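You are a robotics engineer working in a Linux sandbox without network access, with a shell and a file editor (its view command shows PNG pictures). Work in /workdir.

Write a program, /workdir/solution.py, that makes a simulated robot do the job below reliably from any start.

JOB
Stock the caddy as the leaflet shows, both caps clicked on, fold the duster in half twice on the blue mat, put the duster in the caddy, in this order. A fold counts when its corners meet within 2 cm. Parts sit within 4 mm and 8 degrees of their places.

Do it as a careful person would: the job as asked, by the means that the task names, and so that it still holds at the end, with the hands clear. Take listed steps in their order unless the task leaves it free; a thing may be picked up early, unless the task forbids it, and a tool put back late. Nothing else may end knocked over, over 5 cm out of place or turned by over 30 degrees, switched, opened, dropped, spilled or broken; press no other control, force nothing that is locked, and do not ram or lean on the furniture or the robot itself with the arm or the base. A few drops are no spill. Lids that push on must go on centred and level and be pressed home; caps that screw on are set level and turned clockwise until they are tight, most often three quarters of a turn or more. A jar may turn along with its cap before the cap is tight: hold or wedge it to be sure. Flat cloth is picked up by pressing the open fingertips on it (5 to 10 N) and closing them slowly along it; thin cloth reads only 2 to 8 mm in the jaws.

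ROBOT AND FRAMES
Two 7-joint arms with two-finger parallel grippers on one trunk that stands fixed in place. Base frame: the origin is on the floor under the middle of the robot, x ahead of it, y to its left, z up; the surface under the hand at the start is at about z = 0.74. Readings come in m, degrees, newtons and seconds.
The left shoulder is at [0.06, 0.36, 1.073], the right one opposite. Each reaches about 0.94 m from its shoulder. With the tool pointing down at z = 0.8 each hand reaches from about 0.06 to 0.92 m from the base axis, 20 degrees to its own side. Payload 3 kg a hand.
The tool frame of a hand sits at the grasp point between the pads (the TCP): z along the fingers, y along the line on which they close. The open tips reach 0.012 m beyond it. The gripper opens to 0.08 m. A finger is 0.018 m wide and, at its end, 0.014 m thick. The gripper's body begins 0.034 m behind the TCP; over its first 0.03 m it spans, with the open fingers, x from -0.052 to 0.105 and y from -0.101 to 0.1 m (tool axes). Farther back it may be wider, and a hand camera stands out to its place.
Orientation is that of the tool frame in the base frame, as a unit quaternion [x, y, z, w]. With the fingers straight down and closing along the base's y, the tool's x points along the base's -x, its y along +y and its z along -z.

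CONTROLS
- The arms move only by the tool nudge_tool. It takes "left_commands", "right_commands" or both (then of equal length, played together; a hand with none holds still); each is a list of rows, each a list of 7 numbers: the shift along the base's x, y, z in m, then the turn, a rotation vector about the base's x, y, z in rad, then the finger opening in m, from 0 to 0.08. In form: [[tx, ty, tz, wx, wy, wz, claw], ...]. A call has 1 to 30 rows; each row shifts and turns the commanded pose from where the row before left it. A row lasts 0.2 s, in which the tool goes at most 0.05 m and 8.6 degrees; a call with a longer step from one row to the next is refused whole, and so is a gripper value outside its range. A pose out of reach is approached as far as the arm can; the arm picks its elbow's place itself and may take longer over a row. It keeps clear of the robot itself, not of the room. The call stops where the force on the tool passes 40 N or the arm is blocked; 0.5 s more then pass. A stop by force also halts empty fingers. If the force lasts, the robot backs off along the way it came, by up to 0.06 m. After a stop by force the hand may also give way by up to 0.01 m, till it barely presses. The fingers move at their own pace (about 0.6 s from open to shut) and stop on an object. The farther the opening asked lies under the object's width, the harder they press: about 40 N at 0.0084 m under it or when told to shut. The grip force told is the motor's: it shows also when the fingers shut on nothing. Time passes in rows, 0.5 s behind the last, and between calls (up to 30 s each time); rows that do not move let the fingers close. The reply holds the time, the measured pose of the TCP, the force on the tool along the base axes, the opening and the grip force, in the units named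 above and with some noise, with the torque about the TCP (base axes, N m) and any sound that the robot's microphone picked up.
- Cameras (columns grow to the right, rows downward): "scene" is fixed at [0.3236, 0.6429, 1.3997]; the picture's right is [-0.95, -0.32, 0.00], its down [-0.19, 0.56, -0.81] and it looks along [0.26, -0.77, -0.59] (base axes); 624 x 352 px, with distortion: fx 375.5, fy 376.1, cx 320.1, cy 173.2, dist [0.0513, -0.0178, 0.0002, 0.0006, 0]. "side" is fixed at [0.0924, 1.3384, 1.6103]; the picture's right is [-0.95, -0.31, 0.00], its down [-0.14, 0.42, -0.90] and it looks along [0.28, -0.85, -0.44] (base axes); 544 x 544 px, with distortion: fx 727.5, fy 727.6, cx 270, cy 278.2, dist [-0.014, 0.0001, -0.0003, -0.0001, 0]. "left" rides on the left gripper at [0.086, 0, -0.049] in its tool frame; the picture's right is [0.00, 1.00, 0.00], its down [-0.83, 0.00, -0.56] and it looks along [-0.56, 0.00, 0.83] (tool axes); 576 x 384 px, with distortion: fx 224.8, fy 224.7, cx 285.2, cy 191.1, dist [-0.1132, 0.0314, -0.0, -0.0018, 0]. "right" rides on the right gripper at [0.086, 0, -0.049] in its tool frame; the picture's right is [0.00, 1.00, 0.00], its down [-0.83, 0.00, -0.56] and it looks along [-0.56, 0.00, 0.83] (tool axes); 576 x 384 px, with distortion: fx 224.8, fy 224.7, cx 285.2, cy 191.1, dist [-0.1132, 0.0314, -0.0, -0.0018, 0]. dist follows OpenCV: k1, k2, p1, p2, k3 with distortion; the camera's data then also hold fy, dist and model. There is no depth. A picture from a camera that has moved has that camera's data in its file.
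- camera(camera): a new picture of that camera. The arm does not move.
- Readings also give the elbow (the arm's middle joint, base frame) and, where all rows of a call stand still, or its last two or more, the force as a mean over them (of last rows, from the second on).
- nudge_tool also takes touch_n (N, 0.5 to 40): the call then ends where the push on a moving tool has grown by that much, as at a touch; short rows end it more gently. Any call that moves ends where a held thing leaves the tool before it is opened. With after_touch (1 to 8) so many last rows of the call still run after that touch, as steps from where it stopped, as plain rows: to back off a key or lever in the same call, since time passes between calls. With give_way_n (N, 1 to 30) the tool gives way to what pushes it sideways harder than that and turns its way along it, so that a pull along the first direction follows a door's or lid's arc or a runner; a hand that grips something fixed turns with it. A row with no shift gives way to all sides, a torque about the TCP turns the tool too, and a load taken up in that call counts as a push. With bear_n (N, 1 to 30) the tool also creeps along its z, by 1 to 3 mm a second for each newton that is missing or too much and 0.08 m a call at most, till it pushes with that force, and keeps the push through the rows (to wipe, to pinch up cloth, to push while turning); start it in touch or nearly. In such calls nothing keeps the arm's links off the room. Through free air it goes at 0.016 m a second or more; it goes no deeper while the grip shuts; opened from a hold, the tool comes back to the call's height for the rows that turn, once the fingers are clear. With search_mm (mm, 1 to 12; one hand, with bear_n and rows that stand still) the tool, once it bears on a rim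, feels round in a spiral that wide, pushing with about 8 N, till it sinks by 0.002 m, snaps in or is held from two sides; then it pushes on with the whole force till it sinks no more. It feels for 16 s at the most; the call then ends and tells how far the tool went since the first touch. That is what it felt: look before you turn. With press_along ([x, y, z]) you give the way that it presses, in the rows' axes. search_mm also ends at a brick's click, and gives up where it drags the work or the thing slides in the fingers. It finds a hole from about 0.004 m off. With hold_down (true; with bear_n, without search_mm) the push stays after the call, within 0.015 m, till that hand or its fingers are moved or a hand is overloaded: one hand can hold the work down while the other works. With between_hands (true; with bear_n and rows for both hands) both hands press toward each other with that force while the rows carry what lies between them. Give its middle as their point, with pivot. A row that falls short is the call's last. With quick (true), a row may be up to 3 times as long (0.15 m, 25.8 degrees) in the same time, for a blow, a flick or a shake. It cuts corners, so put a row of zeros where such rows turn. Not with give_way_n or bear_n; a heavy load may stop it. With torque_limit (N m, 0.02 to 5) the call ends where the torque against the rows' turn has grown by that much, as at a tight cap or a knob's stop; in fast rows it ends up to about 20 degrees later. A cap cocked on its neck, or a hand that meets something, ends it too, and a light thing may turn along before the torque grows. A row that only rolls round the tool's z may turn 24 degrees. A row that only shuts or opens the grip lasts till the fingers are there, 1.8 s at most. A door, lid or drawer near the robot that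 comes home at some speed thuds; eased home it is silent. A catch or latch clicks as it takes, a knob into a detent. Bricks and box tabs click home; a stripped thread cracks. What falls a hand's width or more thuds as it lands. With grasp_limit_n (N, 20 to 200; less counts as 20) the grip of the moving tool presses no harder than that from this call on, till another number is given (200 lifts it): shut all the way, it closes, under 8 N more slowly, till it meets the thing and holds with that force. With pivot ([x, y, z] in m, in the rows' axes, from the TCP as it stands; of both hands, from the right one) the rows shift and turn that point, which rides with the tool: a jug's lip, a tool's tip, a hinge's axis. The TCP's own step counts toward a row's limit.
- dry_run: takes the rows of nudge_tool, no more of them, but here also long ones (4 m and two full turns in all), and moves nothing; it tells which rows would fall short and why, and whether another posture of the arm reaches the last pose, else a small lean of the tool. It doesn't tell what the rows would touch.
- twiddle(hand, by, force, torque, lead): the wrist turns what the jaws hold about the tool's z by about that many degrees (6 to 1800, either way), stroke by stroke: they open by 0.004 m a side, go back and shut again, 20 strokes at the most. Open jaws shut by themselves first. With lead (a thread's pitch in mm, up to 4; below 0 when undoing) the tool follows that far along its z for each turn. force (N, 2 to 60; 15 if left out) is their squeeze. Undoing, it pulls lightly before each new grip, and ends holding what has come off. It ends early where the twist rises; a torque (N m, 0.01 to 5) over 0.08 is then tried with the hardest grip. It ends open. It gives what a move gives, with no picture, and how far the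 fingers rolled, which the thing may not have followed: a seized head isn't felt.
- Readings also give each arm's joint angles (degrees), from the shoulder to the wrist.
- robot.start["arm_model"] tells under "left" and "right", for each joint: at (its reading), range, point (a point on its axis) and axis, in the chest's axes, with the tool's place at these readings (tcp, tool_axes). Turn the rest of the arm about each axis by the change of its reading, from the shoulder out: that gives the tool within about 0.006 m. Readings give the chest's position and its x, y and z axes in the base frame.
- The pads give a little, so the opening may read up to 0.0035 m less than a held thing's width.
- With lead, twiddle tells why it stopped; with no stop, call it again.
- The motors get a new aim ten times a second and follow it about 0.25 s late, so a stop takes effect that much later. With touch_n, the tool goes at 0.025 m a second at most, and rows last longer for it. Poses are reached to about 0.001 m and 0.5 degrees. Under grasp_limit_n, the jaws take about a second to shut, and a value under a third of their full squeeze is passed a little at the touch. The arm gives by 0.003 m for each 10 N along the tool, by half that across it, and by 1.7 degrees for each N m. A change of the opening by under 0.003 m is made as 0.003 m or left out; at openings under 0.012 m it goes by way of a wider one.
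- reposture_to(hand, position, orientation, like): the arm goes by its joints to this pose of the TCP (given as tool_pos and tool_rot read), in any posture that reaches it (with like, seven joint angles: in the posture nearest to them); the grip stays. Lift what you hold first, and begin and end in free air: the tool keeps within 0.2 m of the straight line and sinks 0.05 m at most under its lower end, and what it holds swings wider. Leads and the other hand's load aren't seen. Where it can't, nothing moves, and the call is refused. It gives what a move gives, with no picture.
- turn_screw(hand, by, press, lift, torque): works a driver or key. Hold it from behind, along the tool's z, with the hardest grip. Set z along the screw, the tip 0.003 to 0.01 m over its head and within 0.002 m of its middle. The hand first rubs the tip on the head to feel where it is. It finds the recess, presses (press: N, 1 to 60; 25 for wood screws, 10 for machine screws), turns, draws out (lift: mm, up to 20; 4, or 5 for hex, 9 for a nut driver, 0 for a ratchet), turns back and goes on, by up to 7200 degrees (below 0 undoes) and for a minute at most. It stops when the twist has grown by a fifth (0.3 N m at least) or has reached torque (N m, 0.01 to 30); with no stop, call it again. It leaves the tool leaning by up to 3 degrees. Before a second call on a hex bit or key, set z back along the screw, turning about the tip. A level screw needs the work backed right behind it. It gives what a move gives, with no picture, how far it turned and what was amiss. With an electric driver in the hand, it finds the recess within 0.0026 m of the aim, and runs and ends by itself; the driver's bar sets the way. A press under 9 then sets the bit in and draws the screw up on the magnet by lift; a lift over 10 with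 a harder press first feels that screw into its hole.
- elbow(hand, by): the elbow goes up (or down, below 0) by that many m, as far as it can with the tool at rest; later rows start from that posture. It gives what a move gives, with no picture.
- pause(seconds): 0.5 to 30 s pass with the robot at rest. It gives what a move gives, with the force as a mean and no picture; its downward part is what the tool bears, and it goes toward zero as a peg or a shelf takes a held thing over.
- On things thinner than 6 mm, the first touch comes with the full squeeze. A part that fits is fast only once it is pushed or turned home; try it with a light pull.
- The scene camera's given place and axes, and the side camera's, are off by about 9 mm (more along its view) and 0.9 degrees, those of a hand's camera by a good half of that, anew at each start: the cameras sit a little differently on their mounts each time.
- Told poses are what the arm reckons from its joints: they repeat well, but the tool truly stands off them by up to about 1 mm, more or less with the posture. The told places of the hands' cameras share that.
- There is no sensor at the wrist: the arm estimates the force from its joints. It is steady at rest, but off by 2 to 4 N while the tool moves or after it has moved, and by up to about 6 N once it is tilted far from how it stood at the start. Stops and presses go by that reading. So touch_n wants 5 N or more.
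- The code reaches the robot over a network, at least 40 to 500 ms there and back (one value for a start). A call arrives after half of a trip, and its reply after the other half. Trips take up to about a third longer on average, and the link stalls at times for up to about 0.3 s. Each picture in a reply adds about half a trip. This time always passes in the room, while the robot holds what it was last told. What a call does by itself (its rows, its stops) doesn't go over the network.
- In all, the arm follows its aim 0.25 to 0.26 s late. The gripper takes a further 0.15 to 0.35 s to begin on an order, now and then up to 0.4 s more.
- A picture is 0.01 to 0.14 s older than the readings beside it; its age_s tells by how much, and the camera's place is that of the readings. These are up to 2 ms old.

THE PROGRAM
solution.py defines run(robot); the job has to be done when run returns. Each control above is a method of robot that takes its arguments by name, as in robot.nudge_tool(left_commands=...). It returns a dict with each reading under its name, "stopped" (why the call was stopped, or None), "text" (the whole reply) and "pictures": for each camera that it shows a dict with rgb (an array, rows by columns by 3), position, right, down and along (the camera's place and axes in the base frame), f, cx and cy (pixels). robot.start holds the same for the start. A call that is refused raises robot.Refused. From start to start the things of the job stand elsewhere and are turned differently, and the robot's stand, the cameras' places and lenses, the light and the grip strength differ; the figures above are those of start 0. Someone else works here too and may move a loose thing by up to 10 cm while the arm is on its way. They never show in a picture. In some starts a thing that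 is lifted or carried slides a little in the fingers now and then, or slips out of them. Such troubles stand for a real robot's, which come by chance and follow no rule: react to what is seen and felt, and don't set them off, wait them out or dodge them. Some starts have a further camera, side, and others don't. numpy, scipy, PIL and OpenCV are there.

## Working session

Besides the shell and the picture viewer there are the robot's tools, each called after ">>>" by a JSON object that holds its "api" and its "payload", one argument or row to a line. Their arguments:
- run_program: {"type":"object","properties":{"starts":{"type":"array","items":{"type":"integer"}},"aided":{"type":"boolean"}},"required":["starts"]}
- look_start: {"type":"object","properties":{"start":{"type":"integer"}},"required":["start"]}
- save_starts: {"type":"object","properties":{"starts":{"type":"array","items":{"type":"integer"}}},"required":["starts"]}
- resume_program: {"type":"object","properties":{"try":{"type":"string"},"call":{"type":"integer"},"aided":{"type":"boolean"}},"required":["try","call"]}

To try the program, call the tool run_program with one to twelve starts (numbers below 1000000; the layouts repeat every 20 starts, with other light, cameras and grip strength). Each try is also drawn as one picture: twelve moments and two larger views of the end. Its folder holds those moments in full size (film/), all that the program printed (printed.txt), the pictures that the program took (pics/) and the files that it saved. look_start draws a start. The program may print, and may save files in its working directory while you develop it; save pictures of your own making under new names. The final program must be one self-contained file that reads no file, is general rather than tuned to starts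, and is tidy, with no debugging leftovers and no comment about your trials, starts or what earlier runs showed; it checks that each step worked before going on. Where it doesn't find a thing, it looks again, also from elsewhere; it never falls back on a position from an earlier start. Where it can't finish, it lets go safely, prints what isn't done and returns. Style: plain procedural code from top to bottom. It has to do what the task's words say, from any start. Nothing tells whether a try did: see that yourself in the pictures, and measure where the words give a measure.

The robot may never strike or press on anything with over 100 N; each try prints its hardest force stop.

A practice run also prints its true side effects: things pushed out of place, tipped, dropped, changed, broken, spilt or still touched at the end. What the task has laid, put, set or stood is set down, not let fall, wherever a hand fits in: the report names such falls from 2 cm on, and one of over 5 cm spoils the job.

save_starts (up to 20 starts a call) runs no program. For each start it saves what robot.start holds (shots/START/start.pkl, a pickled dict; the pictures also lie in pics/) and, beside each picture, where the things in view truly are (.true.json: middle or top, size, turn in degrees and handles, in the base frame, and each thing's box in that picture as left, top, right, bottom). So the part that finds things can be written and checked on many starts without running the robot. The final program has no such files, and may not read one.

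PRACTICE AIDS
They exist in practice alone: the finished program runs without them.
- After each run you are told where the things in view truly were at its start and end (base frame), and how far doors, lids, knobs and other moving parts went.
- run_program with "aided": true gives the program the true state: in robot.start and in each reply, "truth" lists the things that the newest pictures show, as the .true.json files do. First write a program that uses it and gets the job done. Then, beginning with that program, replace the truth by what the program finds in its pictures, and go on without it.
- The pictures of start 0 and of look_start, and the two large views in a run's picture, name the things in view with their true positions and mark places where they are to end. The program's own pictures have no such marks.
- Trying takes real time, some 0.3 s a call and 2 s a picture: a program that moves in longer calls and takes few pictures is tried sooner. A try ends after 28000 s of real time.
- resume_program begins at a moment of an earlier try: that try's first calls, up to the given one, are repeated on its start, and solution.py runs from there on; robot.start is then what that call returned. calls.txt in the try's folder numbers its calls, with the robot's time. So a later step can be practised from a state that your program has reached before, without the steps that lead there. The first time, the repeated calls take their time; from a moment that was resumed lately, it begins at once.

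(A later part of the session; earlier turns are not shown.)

```bash
cd /workdir && cat ov.py cz.py fs.py src/t_common.py; python ov.py 079_411 230
```

```text
# ov.py run_start [size] [t0 t1]: overhead crops of the duster from a run's own pictures -> v/a.png
import sys,glob,os,json,cv2,numpy as np, solution as S
d=glob.glob('runs/'+sys.argv[1].replace('_','_start')+'*')[0]; N=int(sys.argv[2]) if len(sys.argv)>2 else 160
t0,t1=map(float,sys.argv[3:5]) if len(sys.argv)>4 else (0,1e9)
ts=[float(l.split()[1]) for l in open(d+'/calls.txt') if l.split()[-1]=='camera']
fs=sorted((f for f in glob.glob(d+'/pics/*.png') if not os.path.basename(f).startswith('000')),key=lambda f:int(os.path.basename(f).split('_')[0]))
ts=ts[len(ts)-len(fs):]; ims=[]
for t,f in zip(ts,fs):
    j=json.load(open(f[:-3]+'json'))
    if not t0<=t<=t1 or 'right' not in f or j['position'][2]<1.04 or j['along'][2]>-.97 or t<60: continue
    v={'place':np.array(j['position']),'axes':np.array([j['right'],j['down'],j['along']]),'lens':np.array([[j['f'],0,j['cx']],[0,j['fy'],j['cy']],[0,0,1]]),'dist':np.array(j['dist'])}
    c=v['place']; s=np.linspace(-.2,.2,N); X=np.stack(np.broadcast_arrays(c[0]-s[:,None],c[1]-s[None,:],.742),-1)
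    im=cv2.remap(cv2.imread(f),S.project(v,X).astype(np.float32),None,cv2.INTER_CUBIC); im=np.clip(im*(225/np.percentile(im,98)),0,255).astype(np.uint8)
    cv2.putText(im,'%d'%t,(2,12),0,.45,(255,255,255)); ims.append(im)
n=min(1440//N,len(ims))
while len(ims)%n: ims.append(ims[0]*0)
cv2.imwrite('v/a.png',np.vstack([np.hstack(ims[i:i+n]) for i in range(0,len(ims),n)]))
# cz.py run:idx ... : close views (npz) cropped round the corner, true corners marked -> v/a.png
import sys,glob,cv2,numpy as np, solution as S
ims=[]
for a in sys.argv[1:]:
    r,n=a.split(':'); d=glob.glob('runs/'+r.replace('_','_start')+'*')[0]
    if n[0]=='s': im=cv2.imread(f'{d}/see{int(n[1:]):02d}.png')[30:290,30:290]
    else:
        z=np.load(f'{d}/close{int(n):02d}.npz'); v={k:z[k] for k in ('place','axes','lens','dist')}
        t=np.arange(-.03,.07,.00032); X=S.at(z['c'],z['level'])+np.c_[S.grid(t[::-1],t)@z['ways'],np.zeros(len(t)**2)].reshape(len(t),len(t),3)
        im=cv2.remap(z['rgb'][:,:,::-1].copy(),S.project(v,X).astype(np.float32),None,cv2.INTER_CUBIC)
    im=np.clip(im*(225/np.percentile(im,97)),0,255).astype(np.uint8)
    if n[0]!='s':
        for i,p in enumerate(z['corners']):
            q=v['place']+(p-v['place'])*(S.TABLE+z['level']-v['place'][2])/(p[2]-v['place'][2]); u=np.linalg.solve(z['ways'].T,q[:2]-z['c'])
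            px=(int((u[1]+.03)/.00032),int((.07-u[0])/.00032)); cv2.circle(im,px,2,(0,0,255),-1); cv2.putText(im,'%d'%(p[2]*1000-740),px,0,.35,(255,0,0))
    im=cv2.resize(im,(312,312),interpolation=cv2.INTER_CUBIC); cv2.putText(im,a,(2,12),0,.45,(0,0,0)); ims.append(im)
n=min(5,len(ims))
while len(ims)%n: ims.append(ims[0]*0)
cv2.imwrite('v/a.png',np.vstack([np.hstack(ims[i:i+n]) for i in range(0,len(ims),n)]))
# fs.py prefixes : true corner offsets (BL BR AR rel. AL) after fold 1, fold 2 and in the tray
import sys,glob,re,numpy as np
f=lambda v:'('+' '.join(str(int(round(x))) for x in v)+')'
for pre in sys.argv[1:]:
  for d in sorted(glob.glob('runs/'+pre+'*')):
    L=open(d+'/printed.txt').read().split('\n'); out=d[5:].replace('start',''); sees=[]; took=''
    for l in L:
        if l.startswith('SEE'):
            C=np.array([list(map(int,m.split())) for m in re.findall(r'\((-?\d+ -?\d+ -?\d+)\)',l)],float)
            Q=np.array(re.findall(r'-?\d+',l.split('Q')[1])[:8],float).reshape(4,2); sees.append((C,Q,l.split()[1]))
        if l.startswith('  took'): took=[round(1000*float(x)) for x in re.findall(r"'[rl]': ([\d.]+)",l)][::-1]
        if l.startswith('FOLD1'):
            C,Q,n=sees[-1]; C0=sees[-2][0]
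            if not len(C): out+=f"\n #{n} {l}"; continue
            near=np.argsort(C0[:,0])[:2]; far=np.argsort(C0[:,0])[2:]
            BR,BL=near[np.argsort(C0[near,1])]; AR,AL=far[np.argsort(C0[far,1])]
            out+=f"\n #{n} m{1000*float(l[6:]):.0f} L{f((C[BL]-C[AL])[:2])} R{f((C[BR]-C[AR])[:2])}"
        if l.startswith(('FOLD2','TRAY','TIDY','FIXED')):
            C,Q,n=sees[-1]
            if not len(C): out+=f" #{n} {l}"; continue
            k=np.argmin(np.linalg.norm(Q-C[AL,:2],axis=1)); u=Q[k-1]-Q[k]; u/=np.linalg.norm(u); R=np.array([[*u,0],[-u[1],u[0],0],[0,0,1]])
            D=((C[[BL,BR,AR]]-C[AL])@R.T); G=C[:,None]-C
            tag={'FOLD2':f'F2 w{took[0]}','TIDY':'S','TRAY':f'\n     T#{n} w{took[0]} m{1000*float(l.split()[1]):.0f}','FIXED':'X'}[l.split()[0]]
            out+=f" |{tag} {''.join(f(x) for x in (D if l[:4] in('TRAY','FIXE') else D[1:,:2]))} {np.linalg.norm(G[...,:2],axis=2).max():.0f}/{np.linalg.norm(G,axis=2).max():.0f}"
        if l.startswith('GAP'): out+=f" est{float(l.split()[2]):.0f}"
        if l.startswith('STOWED'): out+=' OK'
        if l.startswith(('Stopped','Not done')): out+='\n '+l[:70]
    print(out)

def say(job, tag, hand='right'):
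    n=job['now']
    print(tag, n['clock'], n[hand+'_tool_pos'], n[hand+'_wrist_force'], n[hand+'_gripper_width'], n[hand+'_gripper_force'], (n['stopped'] or '')[:20])
def begin(robot):
    return {'robot': robot, 'now': robot.start, 'claw': {h: (0.0 if robot.start[h+'_gripper_force']>3 else min(0.08,robot.start[h+'_gripper_width'])) for h in HANDS}, 'T': {}, 'heard':'',
      'balance':{}, 'mount':{h:np.zeros(6) for h in HANDS}, 'parts':{}, 'stocked':[], 'bumps':[], 'tried':[], 'heap':np.zeros((0,3))}
_play = play
def play(job, rows, **o):
    s = _play(job, rows, **o)
    if s and 'as much as was asked' not in s: print('STOP', job['now']['clock'], s[:80], '' if 'held thing' in s else [(job['now'][h+'_tool_pos'],job['now'][h+'_elbow'],job['now'][h+'_joint angles']) for h in rows])
    x={k:v for k,v in job['now'].items() if not k.startswith(('left_','right_','chest','text','clock','stopped','pict','truth','arm_m','head','stops so')) and 'joints allow' not in k}
    if x: print('NOTE', job['now']['clock'], x)
    return s
def dump(job):
    print('STATE', repr({k:(job[k].round(5).tolist()) for k in ('mat','leaflet','caddy')}|{'mount':job['mount']['right'].round(4).tolist()}))
def snap(job,cam):
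    r=job['robot'].camera(camera=cam)
    for t in r.get('truth',[]):
        if t['name']=='duster': job['T']=t
    return r
_look=look
def look(job,hand):
    real=job['robot']
    class Spy:
        def camera(self,camera):
            r=real.camera(camera=camera); job['rgb']=r['pictures'][camera]['rgb']
            for t in r.get('truth',[]):
                if t['name']=='duster': job['T']=t
            return r
    job['robot']=Spy()
    try: return _look(job,hand)
    finally: job['robot']=real
def report(job,outline):
    job['n']=job.get('n',0)+1
    Q=corners_of(outline); C=np.array(job['T'].get('own_corners',np.zeros((4,3))))[:,:2]
    gaps=[int(1000*np.linalg.norm(C[i]-C[k])) for i in range(4) for k in range(i) if np.linalg.norm(C[i]-C[k])<.1]
    print('SEE',job['n'],job['now']['clock'],job['T'].get('lies_open'),job['T'].get('top_z'),cs(job),'Q',str((Q*1000).round().astype(int).tolist()).replace(',',''),(sides_of(Q)*1000).round(),gaps)
    draw(job,outline,{},{})
def draw(job,outline,spots,angles,inward=None):
    if spots: print(' grip',{h:(spots[h].round(3).tolist(),np.round(angles[h]).tolist()) for h in spots})
    c=(outline.min(0)+outline.max(0))/2; t=np.arange(-0.2,0.2,0.00125)[:320]
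    X=np.stack(np.broadcast_arrays(c[0]-t[:,None],c[1]-t[None,:],TABLE+0.002),-1)
    im=cv2.remap(job['rgb'][:,:,::-1].copy(),project(job['view'],X).astype(np.float32),None,cv2.INTER_CUBIC)
    px=lambda p:(int(round((c[1]-p[1]+.2)*800)),int(round((c[0]-p[0]+.2)*800)))
    for p in outline[::3]: cv2.circle(im,px(p),0,(255,255,255),-1)
    for i,p in enumerate(job['T'].get('own_corners',[])): cv2.circle(im,px(p),2,(0,0,255),-1); cv2.putText(im,str(i),px(p),0,.4,(0,0,255))
    for h,p in spots.items():
        d=heading(angles[h][0]+90)*0.015; cv2.line(im,px(p-d),px(p+d),(255,0,0) if h=='left' else (0,160,0),2)
    cv2.imwrite(f"see{job['n']:02d}.png",im)
    np.savez(f"see{job['n']:02d}.npz",outline=outline,corners=np.array(job['T'].get('own_corners',[])))
def restore(job,st):
    for k in ('mat','leaflet','caddy'): job[k]=np.array(st[k])
    job['mount']['right']=np.array(st['mount']); job['stocked']=list(PARTS); job['parts']={n:(seat_of(job,n),UP) for n in PARTS}
    job['duster']=mat_point(job,0.16,0.5)

ST0={'mat':[0.40096,-0.51544,0.24],'leaflet':[0.85336,-0.1006,3.24],'caddy':[0.66621,-0.38576,-0.154],'mount':[0.5074,-0.5396,-6.2138,0.3376,0.5252,-0.4082]}
def corners(job): return np.array(job['T']['own_corners'])[:,:2]
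def cs(job): return ' '.join('(%d %d %d)'%tuple(np.round((np.array(c)-(0,0,TABLE))*1000)) for c in job['T'].get('own_corners',[]))
def shot(job,*hands):
    for h in hands: snap(job,h); job['k']=job.get('k',0)+1
    print('  C',job['now']['clock'],cs(job),[((tool_pos(job,h)-(0,0,TABLE))*1000).round().astype(int).tolist() for h in hands if h in HANDS])
ST65={'mat': [0.4012, -0.566, 0.2], 'leaflet': [0.77987, -0.16947, 0.8], 'caddy': [0.6852, -0.46599, 0.6997], 'mount': [-2.5823, 1.8713, 1.4882, 0.5059, -0.0078, -0.2412]}
ST30={'mat': [0.4488, -0.5168, -0.13333], 'leaflet': [0.86785, -0.08232, 0.13333], 'caddy': [0.61677, -0.43639, -97.46314], 'mount': [2.3467, 0.7201, 8.7258, 0.2787, -0.5084, -0.4847]}
ST31={'mat': [0.1984, -0.5168, -0.06667], 'leaflet': [0.65084, -0.12531, 0.73333], 'caddy': [0.46602, -0.38559, 0.04623], 'mount': [-2.3548, 5.9405, -3.1353, 0.3147, -0.094, -0.0953]}
ST58={'mat': [0.349, -0.5666, -0.2], 'leaflet': [0.79432, -0.18014, 0.0], 'caddy': [0.50188, -0.48377, -92.15363], 'mount': [-0.9503, -2.4721, 5.1102, -0.4904, 0.2965, -0.0078]}
def keep(job,v,c,level,ways,found):
    job['m']=job.get('m',0)+1; C=np.array(job['T'].get('own_corners',np.zeros((4,3)))); G=C[:,None]-C
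    np.savez_compressed(f"close{job['m']:02d}.npz",c=c[3],level=level,ways=ways,corners=C,rgb=job['rgb'],place=v['place'],axes=v['axes'],lens=v['lens'],dist=v['dist'],balance=np.append(*job['balance']['right']))
    print('GAP',job['m'],round(1000*np.linalg.norm(found[:,None]-found,axis=2).max(initial=0),1),'xy',round(1000*np.linalg.norm(G[...,:2],axis=2).max()),'3d',round(1000*np.linalg.norm(G,axis=2).max()))
def again(job):
    job['cycles']=job.get('cycles',0)+1; print('STOWED',job['now']['clock'])
    return job['cycles']<CYCLES and job['now']['clock']<1000
def resumed(robot):
    job=begin(robot); job['t0']=min(POINTS,key=lambda t:abs(t-robot.start['clock'])); restore(job,POINTS[job['t0']]); dump(job)
    job['duster']=(tool_pos(job,'right')+tool_rot(job,'right').apply(CAMERA_PLACE))[:2]
    return job
def rel(job):
    if 'truth' not in job['robot'].start: return
    snap(job,'right'); C=np.array(job['T']['own_corners'])*1000; print('   rel',(C[:,1]-C[2,1]).round(),(C[:,0]-C[2,0]).round(),C[:,2]-740,'trail',round(C[2,1]-1000*tool_pos(job,'right')[1]),jaw_width(job,'right'))
```

View /workdir/v/a.png

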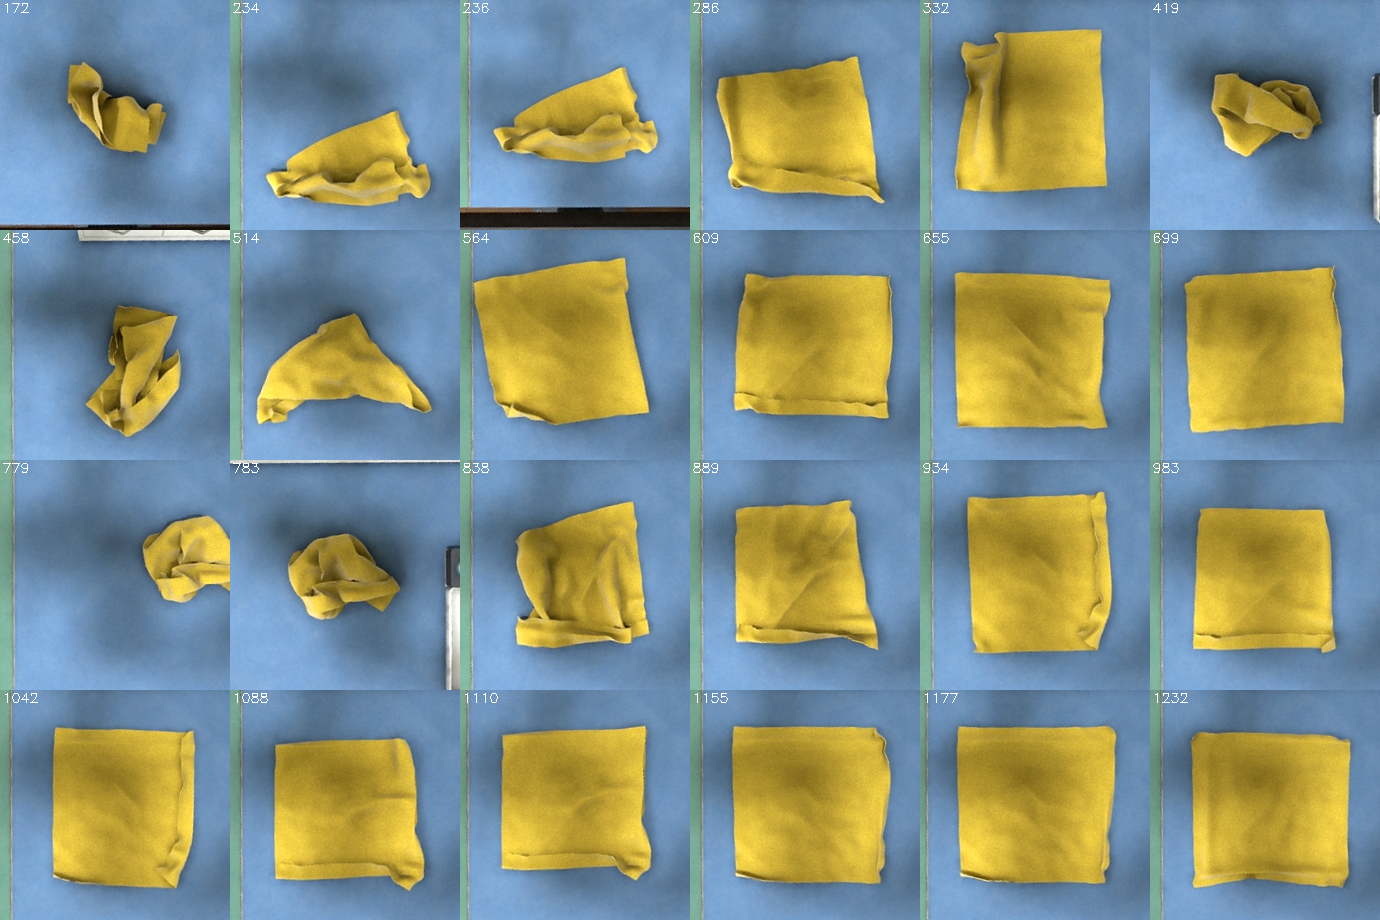

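```bash
cd /workdir && cat src/a_motion.py; grep -l "leant" runs/0[6-7]*/printed.txt; grep STATE runs/079_start411/printed.txt; grep -m6 "^STOP.*\(blocked\|limit\)" runs/079_start411/printed.txt
```

```text
"""Stocks the cleaning caddy, spreads and folds the duster and lays it in the caddy."""
import cv2
import numpy as np
from scipy import ndimage
from scipy.optimize import least_squares
from scipy.spatial.transform import Rotation

TABLE = 0.74
UP = np.array([0.0, 0.0, 1.0])
DOWN = Rotation.from_quat([0, 1, 0, 0])
OPEN = 0.08
TIP = 0.012                      # from the TCP to the fingertips
HANDS = ("left", "right")
SHOULDERS = {"left": np.array([0.06, 0.36, 1.073]), "right": np.array([0.06, -0.36, 1.073])}


# ---------------------------------------------------------------- moving the hands

def at(xy, height):
    """The point that lies so high above the table."""
    return np.array([xy[0], xy[1], TABLE + height])


def unit(v):
    return np.asarray(v, float) / max(np.linalg.norm(v), 1e-9)


def heading(degrees):
    return np.array([np.cos(np.radians(degrees)), np.sin(np.radians(degrees))])


def bearing(v):
    return np.degrees(np.arctan2(v[1], v[0]))


def wrap(degrees, period=360):
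    return (degrees + period / 2) % period - period / 2


def facing(yaw, lean=0.0, roll=0.0):
    """Fingers down and the camera looking toward yaw; lean swings the fingertips that way."""
    return Rotation.from_euler("ZYX", [yaw, -lean, roll], degrees=True) * DOWN


def tool_pos(job, hand):
    return np.array(job["now"][hand + "_tool_pos"])


def tool_rot(job, hand):
    return Rotation.from_quat(job["now"][hand + "_tool_rot"])


def tool_angles(job, hand):
    """The yaw, lean and roll that facing() takes."""
    yaw, pitch, roll = (tool_rot(job, hand) * DOWN.inv()).as_euler("ZYX", degrees=True)
    middle = middle_yaw(hand, tool_pos(job, hand))
    return np.array([middle + wrap(yaw - middle), -pitch, roll])


def middle_yaw(hand, place):
    """The yaw at which the last joint is in the middle of its range."""
    return bearing(place[:2] - SHOULDERS[hand][:2]) + (45 if hand == "right" else -45)


def jaw_width(job, hand):
    return job["now"][hand + "_gripper_width"]


def tool_force(job, hand):
    return np.array(job["now"][hand + "_wrist_force"])


def play(job, rows, **options):
    """Plays rows ({hand: rows}) in as many calls as it takes; returns why they stopped, or None."""
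    count = len(next(iter(rows.values())))
    for first in range(0, count, 30):
        commands = {hand + "_commands": [[float(v) for v in row] for row in own[first:first + 30]]
                    for hand, own in rows.items()}
        job["now"] = job["robot"].nudge_tool(**commands, **options)
        for hand in rows:
            job["claw"][hand] = commands[hand + "_commands"][-1][6]
        job["heard"] += str(job["now"].get("heard", ""))
        if job["now"]["stopped"]:
            return job["now"]["stopped"]
    return None


def follow(job, paths, step=0.04, claw=None, rest=0, **options):
    """Leads the hands together through their waypoints, {hand: [(place, angles or None), ...]}."""
    rows = {hand: [] for hand in paths}
    place = {hand: tool_pos(job, hand) for hand in paths}
    angles = {hand: tool_angles(job, hand) for hand in paths}
    opening = {hand: job["claw"][hand] if claw is None else claw for hand in paths}
    for leg in zip(*paths.values()):
        shift, turn = {}, {}
        for hand, (goal, goal_angles) in zip(paths, leg):
            shift[hand] = goal - place[hand]
            turn[hand] = np.zeros(3)
            if goal_angles is not None:
                turn[hand] = np.append(goal_angles, [0, 0])[:3] - angles[hand]
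        count = int(max(max(np.linalg.norm(shift[h]) / step, np.abs(turn[h]).sum() / 8.2) for h in paths)) + 1
        for hand in paths:
            for _ in range(count):
                before = facing(*angles[hand])
                angles[hand] = angles[hand] + turn[hand] / count
                swing = (facing(*angles[hand]) * before.inv()).as_rotvec()
                rows[hand].append([*shift[hand] / count, *swing, opening[hand]])
            place[hand] = place[hand] + shift[hand]
    for hand in paths:
        rows[hand] += [[0] * 6 + [opening[hand]]] * rest
    return play(job, rows, **options)


def move(job, hand, place, angles=None, **options):
    return follow(job, {hand: [(np.asarray(place, float), angles)]}, **options)


def shift(job, hand, by, **options):
    return move(job, hand, tool_pos(job, hand) + by, **options)


def lift_to(job, hands, height, **options):
    follow(job, {hand: [(at(tool_pos(job, hand), height), None)] for hand in hands}, **options)


def set_claw(job, hands, opening, rows=2, **options):
    return play(job, {hand: [[0] * 6 + [opening]] * rows for hand in hands}, **options)


def tuck_elbow(job, hand):
    """Brings the elbow back where it has swung to a side; the tool stays."""
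    outward = 1 if hand == "right" else -1
    joints = np.array(job["now"][hand + "_joint angles"], float)
    if -28 < outward * joints[2] < 9:
        return None
    joints[[0, 2]] += (joints[2] + 12 * outward) * np.array([1, -1])
    try:
        job["now"] = job["robot"].reposture_to(hand=hand, position=tool_pos(job, hand).tolist(),
                                               orientation=tool_rot(job, hand).as_quat().tolist(), like=joints.tolist())
    except job["robot"].Refused:
        return None
    return job["now"]["stopped"]
runs/062_start22/printed.txt
runs/063_start22/printed.txt
runs/065_start4/printed.txt
runs/079_start404/printed.txt
runs/079_start411/printed.txt
STATE {'mat': [0.19904, -0.51592, 0.08], 'leaflet': [0.65021, -0.12441, 0.84], 'caddy': [0.46632, -0.38535, 0.03423], 'mount': [-2.6697, 0.839, 0.5452, -0.0365, -0.0638, -0.1073]}
STOP 355.5 stopped in row 2 (right hand): the force on the tool passed its limit at 40 N (t [([0.559, -0.0671, 0.7546], [0.3081, 0.212, 1.226], [26.6, 47.8, 14.7, 98.5, -16.5, 36.8, -127.7]), ([0.3343, -0.0751, 0.7562], [0.081, -0.116, 1.2889], [100.9, 38.9, -54.3, 154.0, -51.6, -18.5, 106.4])]
STOP 371.4 stopped in row 26 (right hand): the arm was blocked (forearm on something outsid [([0.5292, 0.1024, 1.0696], [0.1211, 0.324, 1.392], [14.8, -2.1, 13.7, 121.2, 1.1, 60.7, -83.9]), ([0.4447, -0.1053, 1.0707], [0.2271, -0.5519, 1.2769], [113.7, -55.8, -67.0, 133.7, -50.4, 76.2, 3.5])]
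STOP 377.8 stopped in row 8 (right hand): the arm was blocked; the commanded pose is now th [([0.4454, -0.1071, 0.9039], [0.267, -0.5361, 1.255], [122.0, -54.4, -91.7, 141.2, -67.3, 57.7, 9.5])]
STOP 382.6 stopped in row 10 (right hand): the arm was blocked; the commanded pose is now t [([0.4336, -0.0754, 1.0707], [0.255, -0.5139, 1.2849], [123.5, -53.4, -69.6, 128.3, -49.5, 82.9, -12.2])]
STOP 385.8 stopped in row 6 (right hand): the arm was blocked (forearm on something outside [([0.4195, -0.0806, 1.0705], [0.2531, -0.508, 1.2918], [124.1, -52.0, -67.8, 129.4, -51.0, 87.2, -28.7])]
STOP 389.8 stopped in row 4 (right hand): the arm was blocked; the commanded pose is now th [([0.4259, -0.1302, 1.07], [0.239, -0.5622, 1.2569], [115.6, -61.0, -64.4, 134.5, -54.2, 88.7, -35.3])]
```

```bash
cd /workdir && grep -n "^def " src/b_vision.py src/c_things.py src/d_stock.py | cut -c1-110 && sed -n '/^HAND_BOXES/,/^def look_from/p' src/[bcd]_*.py | head -190
```

```text
src/b_vision.py:17:def make_view(job, camera, picture):
src/b_vision.py:47:def mounted(view, mount):
src/b_vision.py:54:def clear_of_fingers(job, hand, view):
src/b_vision.py:66:def look(job, hand):
src/b_vision.py:74:def project(view, points):
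src/b_vision.py:87:def sample(image, pixels):
src/b_vision.py:94:def placed(points, poses):
src/b_vision.py:103:def grid(*ranges):
src/b_vision.py:107:def colour_match(view, pattern):
src/b_vision.py:121:def best_pose(rate, middle, span, step, rounds=3):
src/b_vision.py:132:def find_pattern(views, pattern, middle, span, step, rounds=3):
src/b_vision.py:140:def nearby_edges(view, points, tangents, visible, reach):
src/b_vision.py:162:def fit_outlines(outlines, start, spread, reaches=(5, 3, 2)):
src/c_things.py:47:def find_mat(views, rough=None):
src/c_things.py:61:def on_mat(job, points):
src/c_things.py:67:def mat_point(job, ahead, left):
src/c_things.py:71:def in_caddy(job, points):
src/c_things.py:77:def over_caddy(job, points):
src/c_things.py:81:def board_points(across, up):
src/c_things.py:85:def find_leaflet(job, views):
src/c_things.py:98:def find_caddy(views, middle, span):
src/c_things.py:112:def hidden_by_parts(job, view, points, but=None):
src/c_things.py:126:def hull_of(name, foot, axis):
src/c_things.py:133:def past_others(job, view, name):
src/c_things.py:143:def caddy_outline(view, pose):
src/c_things.py:162:def unhidden(job, outline, but=None):
src/c_things.py:168:def match_holes(view, rough):
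src/c_things.py:175:def fit_caddy(job, view, pose):
src/c_things.py:181:def calibrate(job, views, rough):
src/c_things.py:197:def part_pattern(name):
src/c_things.py:207:def rate_part(views, name, feet, axes):
src/c_things.py:223:def reversed_pose(name, foot, axis):
src/c_things.py:227:def part_outline(view, name, foot, axis):
src/c_things.py:257:def fit_part(job, views, name, pose_of, starts, spread, above=0.0):
src/c_things.py:270:def may_rest_at(job, places):
src/c_things.py:276:def match_standing(job, views, name, middle, span):
src/c_things.py:291:def find_standing(job, views, name, middle, span):
src/c_things.py:297:def find_lying(job, views, name, middle, span):
src/c_things.py:323:def find_resting(job, views, name, middle, span):
src/c_things.py:331:def open_end_first(views, name, foot, axis):
src/d_stock.py:12:def arm_points(hand, place, along):
src/d_stock.py:23:def spare_reach(hand, place, angles):
src/d_stock.py:33:def wrist_balls(hand, place, along):
src/d_stock.py:41:def arm_balls(hand, place, angles):
src/d_stock.py:50:def clearance(hand, place, angles, opening, points):
src/d_stock.py:62:def room_around(job, hand, place, angles, opening, points):
src/d_stock.py:74:def obstacles(job, but=()):
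src/d_stock.py:86:def travel(job, hand, goal, angles, claw=None):
src/d_stock.py:105:def park(job, hand):
src/d_stock.py:115:def look_from(job, xy, height, yaw, lean=0.0):
src/d_stock.py:126:def best_angles(job, place, opening, but, leans, lift):
src/d_stock.py:150:def find_heap(job, views):
src/d_stock.py:159:def survey(job):
src/d_stock.py:197:def update_things(job, view, held=None):
src/d_stock.py:217:def search_part(job, name):
src/d_stock.py:235:def room_to_work(job, place, angles, opening, points):
src/d_stock.py:239:def set_aside(job, name, turn, lean, height):
src/d_stock.py:261:def turn_part(job, name, foot, axis):
src/d_stock.py:287:def recover_part(job, name):
src/d_stock.py:298:def seat_of(job, name):
src/d_stock.py:306:def pick_part(job, name):
src/d_stock.py:347:def held_pose(job, held):
src/d_stock.py:351:def still_held(job):
src/d_stock.py:355:def track_held(job, view, name, held):
src/d_stock.py:381:def bring_over(held, goal, yaw):
src/d_stock.py:387:def push_home(job, name, held, seat):
src/d_stock.py:406:def is_seated(job, view, name):
src/d_stock.py:414:def place_part(job, name, held):
src/d_stock.py:451:def stock_part(job, name):
src/d_stock.py:466:def check_stock(job):
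src/d_stock.py:485:def stock_caddy(job):
HAND_BOXES = [(-0.024, 0.024, 0.103, 0.034, 0.11), (-0.033, 0.033, 0.103, 0.06, 0.15),
              (-0.053, 0.0, 0.022, 0.044, 0.1), (0.0, 0.107, 0.028, 0.038, 0.1)]
HAND_CORNERS = np.vstack([grid(box[:2], (-box[2], box[2]), (-box[3], -box[4])) for box in HAND_BOXES])
SHELF_CORNER = np.array([0.2, -0.03])            # of the shelves beside the table, from the mat's near right corner


def arm_points(hand, place, along):
    """Where the wrist and the elbow come to be, and the side to which the forearm bulges."""
    knuckle = place - 0.207 * along - SHOULDERS[hand]
    outward = unit(knuckle - (knuckle @ along) * along)
    wrist = knuckle - 0.088 * outward
    span, way = np.linalg.norm(wrist), unit(wrist)
    ahead = (span ** 2 + 0.327 ** 2 - 0.393 ** 2) / (2 * span)
    elbow = ahead * way + np.sqrt(max(0.327 ** 2 - ahead ** 2, 0)) * unit(UP - way[2] * way)
    return wrist + SHOULDERS[hand], elbow + SHOULDERS[hand], np.cross(along, outward) * np.sign(SHOULDERS[hand][1])


def spare_reach(hand, place, angles):
    """How far the arm is from being stretched or folded up in this pose; negative where it cannot take it."""
    yaw, lean = np.append(angles, 0)[:2]
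    if abs(yaw - middle_yaw(hand, place)) > 150 - abs(lean):
        return -1.0
    wrist = arm_points(hand, place, facing(*np.ravel(angles)).apply(UP))[0]
    span = np.linalg.norm(wrist - SHOULDERS[hand])
    return min(0.705 - span, span - 0.24)


def wrist_balls(hand, place, along):
    """Balls (x, y, z, radius) that fill the wrist and the forearm."""
    wrist, elbow, bulge = arm_points(hand, place, along)
    forearm = ((0, 0, 0.06), (0.075, 0, 0.056), (0.075, 0.07, 0.045), (0.06, 0.14, 0.042), (0, 0.2, 0.065))
    return np.array([(*(place - behind * along), 0.048) for behind in (0.13, 0.16, 0.19, 0.22, 0.25)]
                    + [(*(wrist + aside * bulge + back * unit(elbow - wrist)), radius) for aside, back, radius in forearm])


def arm_balls(hand, place, angles):
    """The whole hand and forearm as balls, for the other hand to keep clear of."""
    turn = facing(*np.ravel(angles))
    skin = np.vstack([grid(np.linspace(low, high, 3), np.linspace(-half, half, int(half / 0.015) + 1), (-near, -far))
                      for low, high, half, near, far in HAND_BOXES])
    return np.vstack([np.c_[place + turn.apply(skin), np.zeros(len(skin))],
                      wrist_balls(hand, place, turn.apply(UP)) + (0, 0, 0, 0.022)])


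def clearance(hand, place, angles, opening, points):
    """How near the hand and the forearm come to points or balls."""
    turn = facing(*np.ravel(angles))
    local = turn.inv().apply(points[:, :3] - place)
    fingers = [(-0.01, 0.01, opening / 2 + 0.015, -TIP, 0.01), (-0.012, 0.012, opening / 2 + 0.028, 0.01, 0.04)]
    gaps = [np.linalg.norm(points[:, :3] - ball[:3], axis=1) - ball[3] for ball in wrist_balls(hand, place, turn.apply(UP))]
    for low, high, half, near, far in HAND_BOXES + fingers:
        outside = np.abs(local - ((low + high) / 2, 0, -(near + far) / 2)) - ((high - low) / 2, half, (far - near) / 2)
        gaps.append(np.linalg.norm(np.maximum(outside, 0), axis=1) + np.minimum(outside.max(axis=1), 0))
    return np.min(gaps - points[:, 3:].sum(axis=1), initial=1.0)


def room_around(job, hand, place, angles, opening, points):
    """How near the arm comes to the points, the table and the shelves."""
    turn = facing(*np.ravel(angles))
    wrist, elbow, _ = arm_points(hand, place, turn.apply(UP))
    corners = place + turn.apply(HAND_CORNERS)
    beyond = on_mat(job, np.vstack([corners, place - 0.26 * turn.apply(UP), wrist])) - SHELF_CORNER
    shelves = np.linalg.norm(np.maximum(beyond, 0), axis=1) + np.minimum(beyond.max(axis=1), 0)
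    shelves[-2:] -= 0.052
    post = np.linalg.norm(on_mat(job, elbow) - SHELF_CORNER + 0.02) - 0.17
    return min(clearance(hand, place, angles, opening, points), shelves.min(), post, corners[:, 2].min() - TABLE)


def obstacles(job, but=()):
    """Points on the leaflet, the post of the shelves, the caddy and the parts."""
    board = board_points(np.linspace(-LEAFLET_HALF, LEAFLET_HALF, 22), np.linspace(0, 1, 16))
    prop = np.array([(0.193 - 0.1 * k, y, 0.185 * k) for y in (-0.19, 0.19) for k in np.linspace(0, 1, 8)])
    post = grid(*SHELF_CORNER, np.arange(0, 0.7, 0.015))
    rim = np.linspace(-0.09, 0.09, 13)
    caddy = np.vstack([grid(np.linspace(-0.032, 0.032, 5), rim, BLOCK_TOP), grid(TRAY_MIDDLE - 0.09, rim, 0.02),
                       grid(TRAY_MIDDLE + rim, (-0.09, 0.09), 0.02)])
    points = [placed(np.vstack([board, prop]), job["leaflet"]), placed(post, job["mat"]), placed(caddy, job["caddy"])]
    return np.vstack(points + [hull_of(name, *pose) for name, pose in job["parts"].items() if name not in but])


def travel(job, hand, goal, angles, claw=None):
    """Goes up, across and down to the goal, on a way that keeps clear of everything; returns why it stopped."""
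    angles = np.append(angles, [0, 0])[:3]
    start, start_angles, points = tool_pos(job, hand), tool_angles(job, hand), obstacles(job)
    inward = unit(mat_point(job, 0.1, 0.35) - (start + goal)[:2] / 2)
    ways = []
    for extra, aside in ((0, 0), (0.05, 0), (0, 0.07), (0.1, 0), (0.05, 0.07), (0.05, 0.14), (0.16, 0), (0.22, 0.07)):
        height = min(max(start[2], goal[2], TABLE + 0.13) + extra, max(start[2], goal[2], TABLE + 0.36)) - TABLE
        way = [(at(start, height), start_angles), (at(goal, height), angles), (goal, angles)]
        if aside:
            way[1:1] = [(at(start[:2] + aside * inward, height), start_angles), (at(goal[:2] + aside * inward, height), angles)]
        gaps = [room_around(job, hand, first + k * (last - first), first_angles + k * (last_angles - first_angles), OPEN, points)
                for (first, first_angles), (last, last_angles) in zip(way, way[1:-1]) for k in np.linspace(0, 1, 13)]
        ways.append((min(gaps), way))
        if min(gaps) >= min(0.012, gaps[0] - 0.002, gaps[-1] - 0.002):
            break
    return follow(job, {hand: max(ways, key=lambda way: way[0])[1]}, claw=claw, rest=1) or tuck_elbow(job, hand)


def park(job, hand):
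    """Takes a hand out of the other's way."""
    if hand == "left":
        place = at((max(0.45, job["mat"][0] + 0.1), max(mat_point(job, 0, MAT_SIZE[1])[1] + 0.22, 0.38)), 0.3)
    else:
        place = at((0.45, job["mat"][1] + 0.14), 0.3)
    if np.linalg.norm(tool_pos(job, hand) - place) > 0.05:
        travel(job, hand, place, -70 if hand == "left" else 45)


def look_from(job, xy, height, yaw, lean=0.0):
```

```bash
cd /workdir && for r in 079_start404 079_start411 065_start4; do echo $r; grep -v "^NOTE.*hardest press[^,]*$" runs/$r/printed.txt | grep "grip\|leant\|^STOP.*\(blocked\|limit\)" | grep -v "^NOTE" | sed 's/stopped in row//; s/the force on the tool passed its limit at//' | cut -c1-330 | grep -B1 "^STOP" | grep -v "^--" | awk '/grip/{c=0} {c++; if(c<4) print}' | head -42; done
```

```text
079_start404
 grip {'left': ([0.344, 0.116], [-40.0, 10.0, 0.0]), 'right': ([0.484, -0.001], [140.0, 0.0, 0.0])}
STOP 302.8  2 (left hand):  40 N (th [([0.3449, 0.1162, 0.7567], [0.2042, 0.223, 1.332], [49.8, 23.3, -15.0, 160.3, -27.3, -14.5, 23.5]), ([0.4842, -0.0005, 0.7543], [0.2311, -0.18, 1.2851], [48.8, 35.0, -7.4, 123.1, 11.8, 22.5, -108.3])]
 grip {'left': ([0.444, 0.089], [-95.0, 0.0, 0.0]), 'right': ([0.426, -0.109], [85.0, 0.0, 0.0])}
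STOP 423.1  2 (left hand):  40 N (th [([0.4444, 0.0888, 0.7546], [0.258, 0.266, 1.316], [21.5, 27.6, 10.1, 139.6, -20.5, 13.9, -44.6])]
 grip {'left': ([0.533, -0.085], [-180.0, 0.0, 0.0]), 'right': ([0.335, -0.085], [-0.0, 20.0, 0.0])}
STOP 502.1  2 (right hand):  40 N (t [([0.534, -0.0857, 0.7548], [0.29, 0.193, 1.2339], [32.7, 46.1, 10.9, 100.9, -14.4, 34.5, -128.1]), ([0.3339, -0.0824, 0.7578], [0.081, -0.117, 1.2912], [101.3, 38.6, -55.2, 154.9, -51.9, -18.5, 108.4])]
STOP 524.3  26 (right hand): the arm was blocked (forearm on something outsid [([0.5246, 0.0898, 1.0693], [0.1239, 0.321, 1.3911], [19.0, -1.4, 11.1, 120.4, 0.3, 61.3, -80.1]), ([0.4627, -0.093, 1.0701], [0.243, -0.535, 1.2791], [118.3, -54.5, -70.3, 129.5, -50.6, 76.8, 1.1])]
 grip {'left': ([0.52, 0.045], [-115.0, 0.0, 0.0]), 'right': ([0.439, -0.131], [65.0, 0.0, 0.0])}
STOP 633.8  13 (right hand):  40 N ( [([0.4995, 0.0532, 0.7546], [0.2813, 0.2569, 1.2899], [21.0, 33.9, 12.1, 125.4, -15.8, 24.6, -68.7]), ([0.4191, -0.121, 0.7534], [0.2229, -0.236, 1.327], [38.5, 24.2, -2.6, 146.0, 16.5, 11.7, -45.2])]
STOP 735.6  7 (right hand):  40 N (t [([0.4491, 0.1179, 0.7546], [0.2541, 0.2711, 1.32], [21.8, 26.3, 7.2, 142.1, -15.1, 12.2, -43.4]), ([0.4615, -0.1092, 0.7543], [0.229, -0.2201, 1.3149], [42.8, 27.6, -8.1, 139.3, 14.3, 13.7, -71.6])]
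 grip {'left': ([0.57, 0.138], [-90.0, 0.0, 0.0]), 'right': ([0.568, -0.098], [90.0, 0.0, 0.0])}
STOP 944.6  2 (left hand):  40 N (th [([0.4549, 0.1406, 0.7547], [0.254, 0.277, 1.322], [20.8, 25.7, 5.8, 143.4, -12.0, 11.3, -51.8]), ([0.456, -0.0909, 0.7544], [0.2321, -0.2229, 1.3141], [40.0, 27.8, -4.3, 138.6, 9.7, 13.7, -63.2])]
 grip {'left': ([0.434, 0.136], [-89.0, 0.0, 0.0]), 'right': ([0.439, -0.1], [91.0, 0.0, 0.0])}
STOP 993.7  2 (left hand):  40 N (th [([0.435, 0.1351, 0.757], [0.2488, 0.2801, 1.327], [20.0, 24.3, 7.3, 146.0, -18.6, 10.3, -43.7])]
 grip {'left': ([0.567, -0.04], [-176.0, 0.0, 0.0]), 'right': ([0.346, -0.057], [4.0, 20.0, 0.0])}
STOP 1495.5  2 (right hand):  40 N (t [([0.5669, -0.0408, 0.7547], [0.3169, 0.2362, 1.2308], [20.4, 47.0, 18.6, 101.6, -23.8, 35.4, -122.6]), ([0.3443, -0.0573, 0.7562], [0.093, -0.117, 1.2879], [97.7, 38.6, -52.3, 149.8, -57.2, -17.0, 109.0])]
STOP 1523.9  5 (right hand): the arm was blocked; the commanded pose is now th [([0.5747, 0.1384, 1.0587], [0.1541, 0.3259, 1.3843], [2.7, 3.3, 21.0, 116.6, -1.6, 60.7, -67.1]), ([0.5739, -0.0992, 1.0606], [0.2788, -0.4759, 1.2859], [132.6, -48.4, -87.0, 109.6, -49.4, 79.4, -29.1])]
 grip {'left': ([0.34, 0.015], [-21.0, 10.0, 0.0]), 'right': ([0.567, -0.071], [159.0, 0.0, 0.0])}
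STOP 1577.8  2 (left hand):  40 N (th [([0.3385, 0.0149, 0.7564], [0.1959, 0.1982, 1.322], [53.3, 25.8, -8.7, 145.2, -50.0, 1.1, 74.8]), ([0.5672, -0.0706, 0.756], [0.2609, -0.1959, 1.271], [43.1, 38.3, -12.3, 116.8, 17.5, 26.8, -141.7])]
 grip {'left': ([0.505, -0.063], [-174.0, 10.0, 0.0]), 'right': ([0.331, -0.08], [6.0, 20.0, 0.0])}
STOP 1717.1  26 (right hand): the arm was blocked (forearm on something outsid [([0.5172, 0.085, 1.0701], [0.1497, 0.3741, 1.3868], [-70.5, 11.4, 103.7, 121.6, -9.3, 60.7, -69.2]), ([0.4656, -0.0817, 1.0701], [0.2529, -0.5311, 1.273], [120.8, -55.7, -71.2, 128.5, -52.5, 76.8, 0.2])]
STOP 1729.2  3 (right hand): the arm was blocked (forearm on something outside [([0.4653, -0.081, 1.0427], [0.256, -0.5301, 1.271], [121.1, -55.2, -74.4, 130.6, -54.5, 73.4, 0.7])]
 grip {'left': ([0.531, 0.106], [-108.0, 0.0, 0.0]), 'right': ([0.462, -0.102], [72.0, 0.0, 0.0])}
STOP 1973.3  2 (right hand):  40 N (t [([0.4609, -0.102, 0.7544], [0.2241, -0.2121, 1.313], [45.8, 28.1, -9.8, 138.4, 18.3, 14.6, -52.2])]
 grip {'left': ([0.563, 0.13], [-92.0, 0.0, 0.0]), 'right': ([0.553, -0.104], [88.0, 0.0, 0.0])}
STOP 2145.3  1 (left hand):  40 N (th [([0.4484, 0.1381, 0.7547], [0.2519, 0.2767, 1.3241], [20.9, 25.3, 6.1, 144.1, -13.8, 11.3, -48.4]), ([0.4543, -0.0915, 0.7542], [0.226, -0.2149, 1.3142], [43.7, 27.8, -7.1, 138.7, 12.7, 13.9, -66.7])]
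079_start411
 grip {'left': ([0.558, -0.068], [-178.0, 0.0, 0.0]), 'right': ([0.335, -0.076], [2.0, 20.0, 0.0])}
STOP 355.5  2 (right hand):  40 N (t [([0.559, -0.0671, 0.7546], [0.3081, 0.212, 1.226], [26.6, 47.8, 14.7, 98.5, -16.5, 36.8, -127.7]), ([0.3343, -0.0751, 0.7562], [0.081, -0.116, 1.2889], [100.9, 38.9, -54.3, 154.0, -51.6, -18.5, 106.4])]
STOP 371.4  26 (right hand): the arm was blocked (forearm on something outsid [([0.5292, 0.1024, 1.0696], [0.1211, 0.324, 1.392], [14.8, -2.1, 13.7, 121.2, 1.1, 60.7, -83.9]), ([0.4447, -0.1053, 1.0707], [0.2271, -0.5519, 1.2769], [113.7, -55.8, -67.0, 133.7, -50.4, 76.2, 3.5])]
 grip {'left': ([0.387, -0.069], [-66.0, 20.0, 0.0]), 'right': ([0.433, -0.174], [114.0, 0.0, 0.0])}
STOP 389.8  4 (right hand): the arm was blocked; the commanded pose is now th [([0.4259, -0.1302, 1.07], [0.239, -0.5622, 1.2569], [115.6, -61.0, -64.4, 134.5, -54.2, 88.7, -35.3])]
STOP 399.7  9 (right hand): the arm was blocked (forearm on something outside [([0.3963, -0.1073, 1.0704], [0.2371, -0.539, 1.281], [118.2, -56.8, -59.6, 139.8, -61.6, 90.0, -60.4])]
 grip {'left': ([0.479, -0.042], [-110.0, 10.0, 0.0]), 'right': ([0.431, -0.174], [70.0, 10.0, 0.0])}
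STOP 406.5  20 (right hand): the arm was blocked; the commanded pose is now t [([0.4314, -0.1743, 0.8936], [0.2059, -0.5961, 1.2451], [104.5, -56.9, -90.3, 151.3, -72.7, 51.2, 1.4])]
 grip {'left': ([0.547, -0.073], [-176.0, 0.0, 0.0]), 'right': ([0.326, -0.089], [4.0, 20.0, 0.0])}
STOP 725.7  2 (right hand):  40 N (t [([0.5472, -0.0731, 0.7549], [0.2929, 0.1969, 1.2341], [32.2, 45.9, 9.8, 101.1, -12.5, 33.8, -126.4]), ([0.3241, -0.0889, 0.7563], [0.0819, -0.1231, 1.2968], [100.1, 36.1, -49.7, 160.2, -30.9, -20.6, 85.3])]
STOP 764.5  26 (right hand): the arm was blocked; the commanded pose is now t [([0.5183, 0.1012, 1.0695], [0.114, 0.326, 1.3929], [18.3, -3.5, 11.0, 122.8, 0.6, 60.6, -81.2]), ([0.4516, -0.1012, 1.0698], [0.2432, -0.5511, 1.2649], [117.0, -58.4, -68.4, 131.8, -52.8, 78.9, 3.2])]
 grip {'left': ([0.544, -0.078], [-173.0, 10.0, 0.0]), 'right': ([0.351, -0.102], [7.0, 10.0, 0.0])}
STOP 860.1  12 (right hand):  43 N ( [([0.541, -0.0573, 0.7557], [0.3139, 0.22, 1.2228], [24.1, 48.6, 17.4, 95.7, -9.1, 47.7, -129.8]), ([0.3475, -0.0817, 0.7565], [0.1909, -0.193, 1.322], [62.4, 26.9, -27.9, 150.0, -65.3, -11.0, 96.9])]
065_start4
 grip {'left': ([0.568, -0.047], [-177.0, 0.0, 0.0]), 'right': ([0.346, -0.059], [3.0, 20.0, 0.0])}
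STOP 564.3  2 (right hand):  40 N (t [([0.5683, -0.0472, 0.7542], [0.2902, 0.1947, 1.2362], [34.5, 45.5, 4.3, 101.1, -5.2, 33.5, -134.8]), ([0.3441, -0.0597, 0.7572], [0.0928, -0.119, 1.2908], [97.7, 38.0, -52.4, 150.2, -57.1, -16.3, 109.7])]
STOP 602.0  5 (right hand): the arm was blocked; the commanded pose is now th [([0.5942, 0.1306, 0.9962], [0.186, 0.306, 1.369], [23.2, 10.2, 0.1, 116.9, -0.2, 52.7, -67.6]), ([0.5942, -0.0831, 0.9984], [0.307, -0.4622, 1.2612], [139.6, -52.1, -95.6, 108.1, -54.4, 74.7, -28.1])]
 grip {'left': ([0.35, 0.162], [-47.0, 0.0, 0.0]), 'right': ([0.471, 0.032], [133.0, 10.0, 0.0])}
STOP 700.7  1 (left hand):  40 N (th [([0.3487, 0.1624, 0.7549], [0.245, 0.3181, 1.339], [6.6, 21.2, 14.7, 156.1, -58.0, 6.2, 31.2])]
 grip {'left': ([0.554, 0.13], [-93.0, 0.0, 0.0]), 'right': ([0.542, -0.106], [87.0, 0.0, 0.0])}
STOP 1037.5  2 (left hand):  40 N (th [([0.4362, 0.1307, 0.7548], [0.2549, 0.285, 1.3242], [17.4, 25.2, 9.6, 144.8, -22.5, 11.3, -41.1])]
STOP 1052.2  2 (right hand):  40 N (t [([0.4398, -0.0924, 0.7543], [0.2089, -0.2012, 1.316], [51.1, 27.4, -11.9, 140.3, 22.8, 14.0, -72.0])]
 grip {'left': ([0.436, 0.166], [-79.0, 0.0, 0.0]), 'right': ([0.477, -0.044], [101.0, 0.0, 0.0])}
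STOP 1360.5  2 (left hand):  40 N (th [([0.4363, 0.1677, 0.7546], [0.253, 0.2981, 1.3291], [14.4, 23.9, 8.1, 148.1, -21.5, 8.9, -35.8]), ([0.4764, -0.044, 0.7542], [0.2089, -0.1709, 1.2941], [57.2, 33.3, -16.7, 129.0, 25.8, 20.8, -81.7])]
 grip {'left': ([0.36, 0.017], [-26.0, 0.0, 0.0]), 'right': ([0.545, -0.076], [154.0, 20.0, 0.0])}
STOP 1786.1  2 (left hand):  40 N (th [([0.3664, 0.0147, 0.7555], [0.2439, 0.2421, 1.3152], [26.3, 27.9, 16.7, 140.0, -32.7, 15.9, 46.7])]
 grip {'left': ([0.489, 0.088], [-112.0, 0.0, 0.0]), 'right': ([0.404, -0.124], [68.0, 0.0, 0.0])}
STOP 1847.4  13 (right hand):  40 N ( [([0.47, 0.0965, 0.754], [0.2591, 0.257, 1.31], [25.1, 28.8, 6.1, 135.2, -7.7, 19.2, -73.7]), ([0.3829, -0.115, 0.7544], [0.203, -0.2249, 1.334], [45.1, 22.3, -4.0, 150.1, 24.0, 9.8, -50.5])]
 grip {'left': ([0.555, 0.144], [-89.0, 0.0, 0.0]), 'right': ([0.559, -0.089], [91.0, 0.0, 0.0])}
STOP 2046.0  2 (left hand):  40 N (th [([0.4525, 0.129, 0.754], [0.2579, 0.279, 1.32], [19.1, 26.3, 8.1, 142.4, -17.7, 12.1, -47.9])]
```

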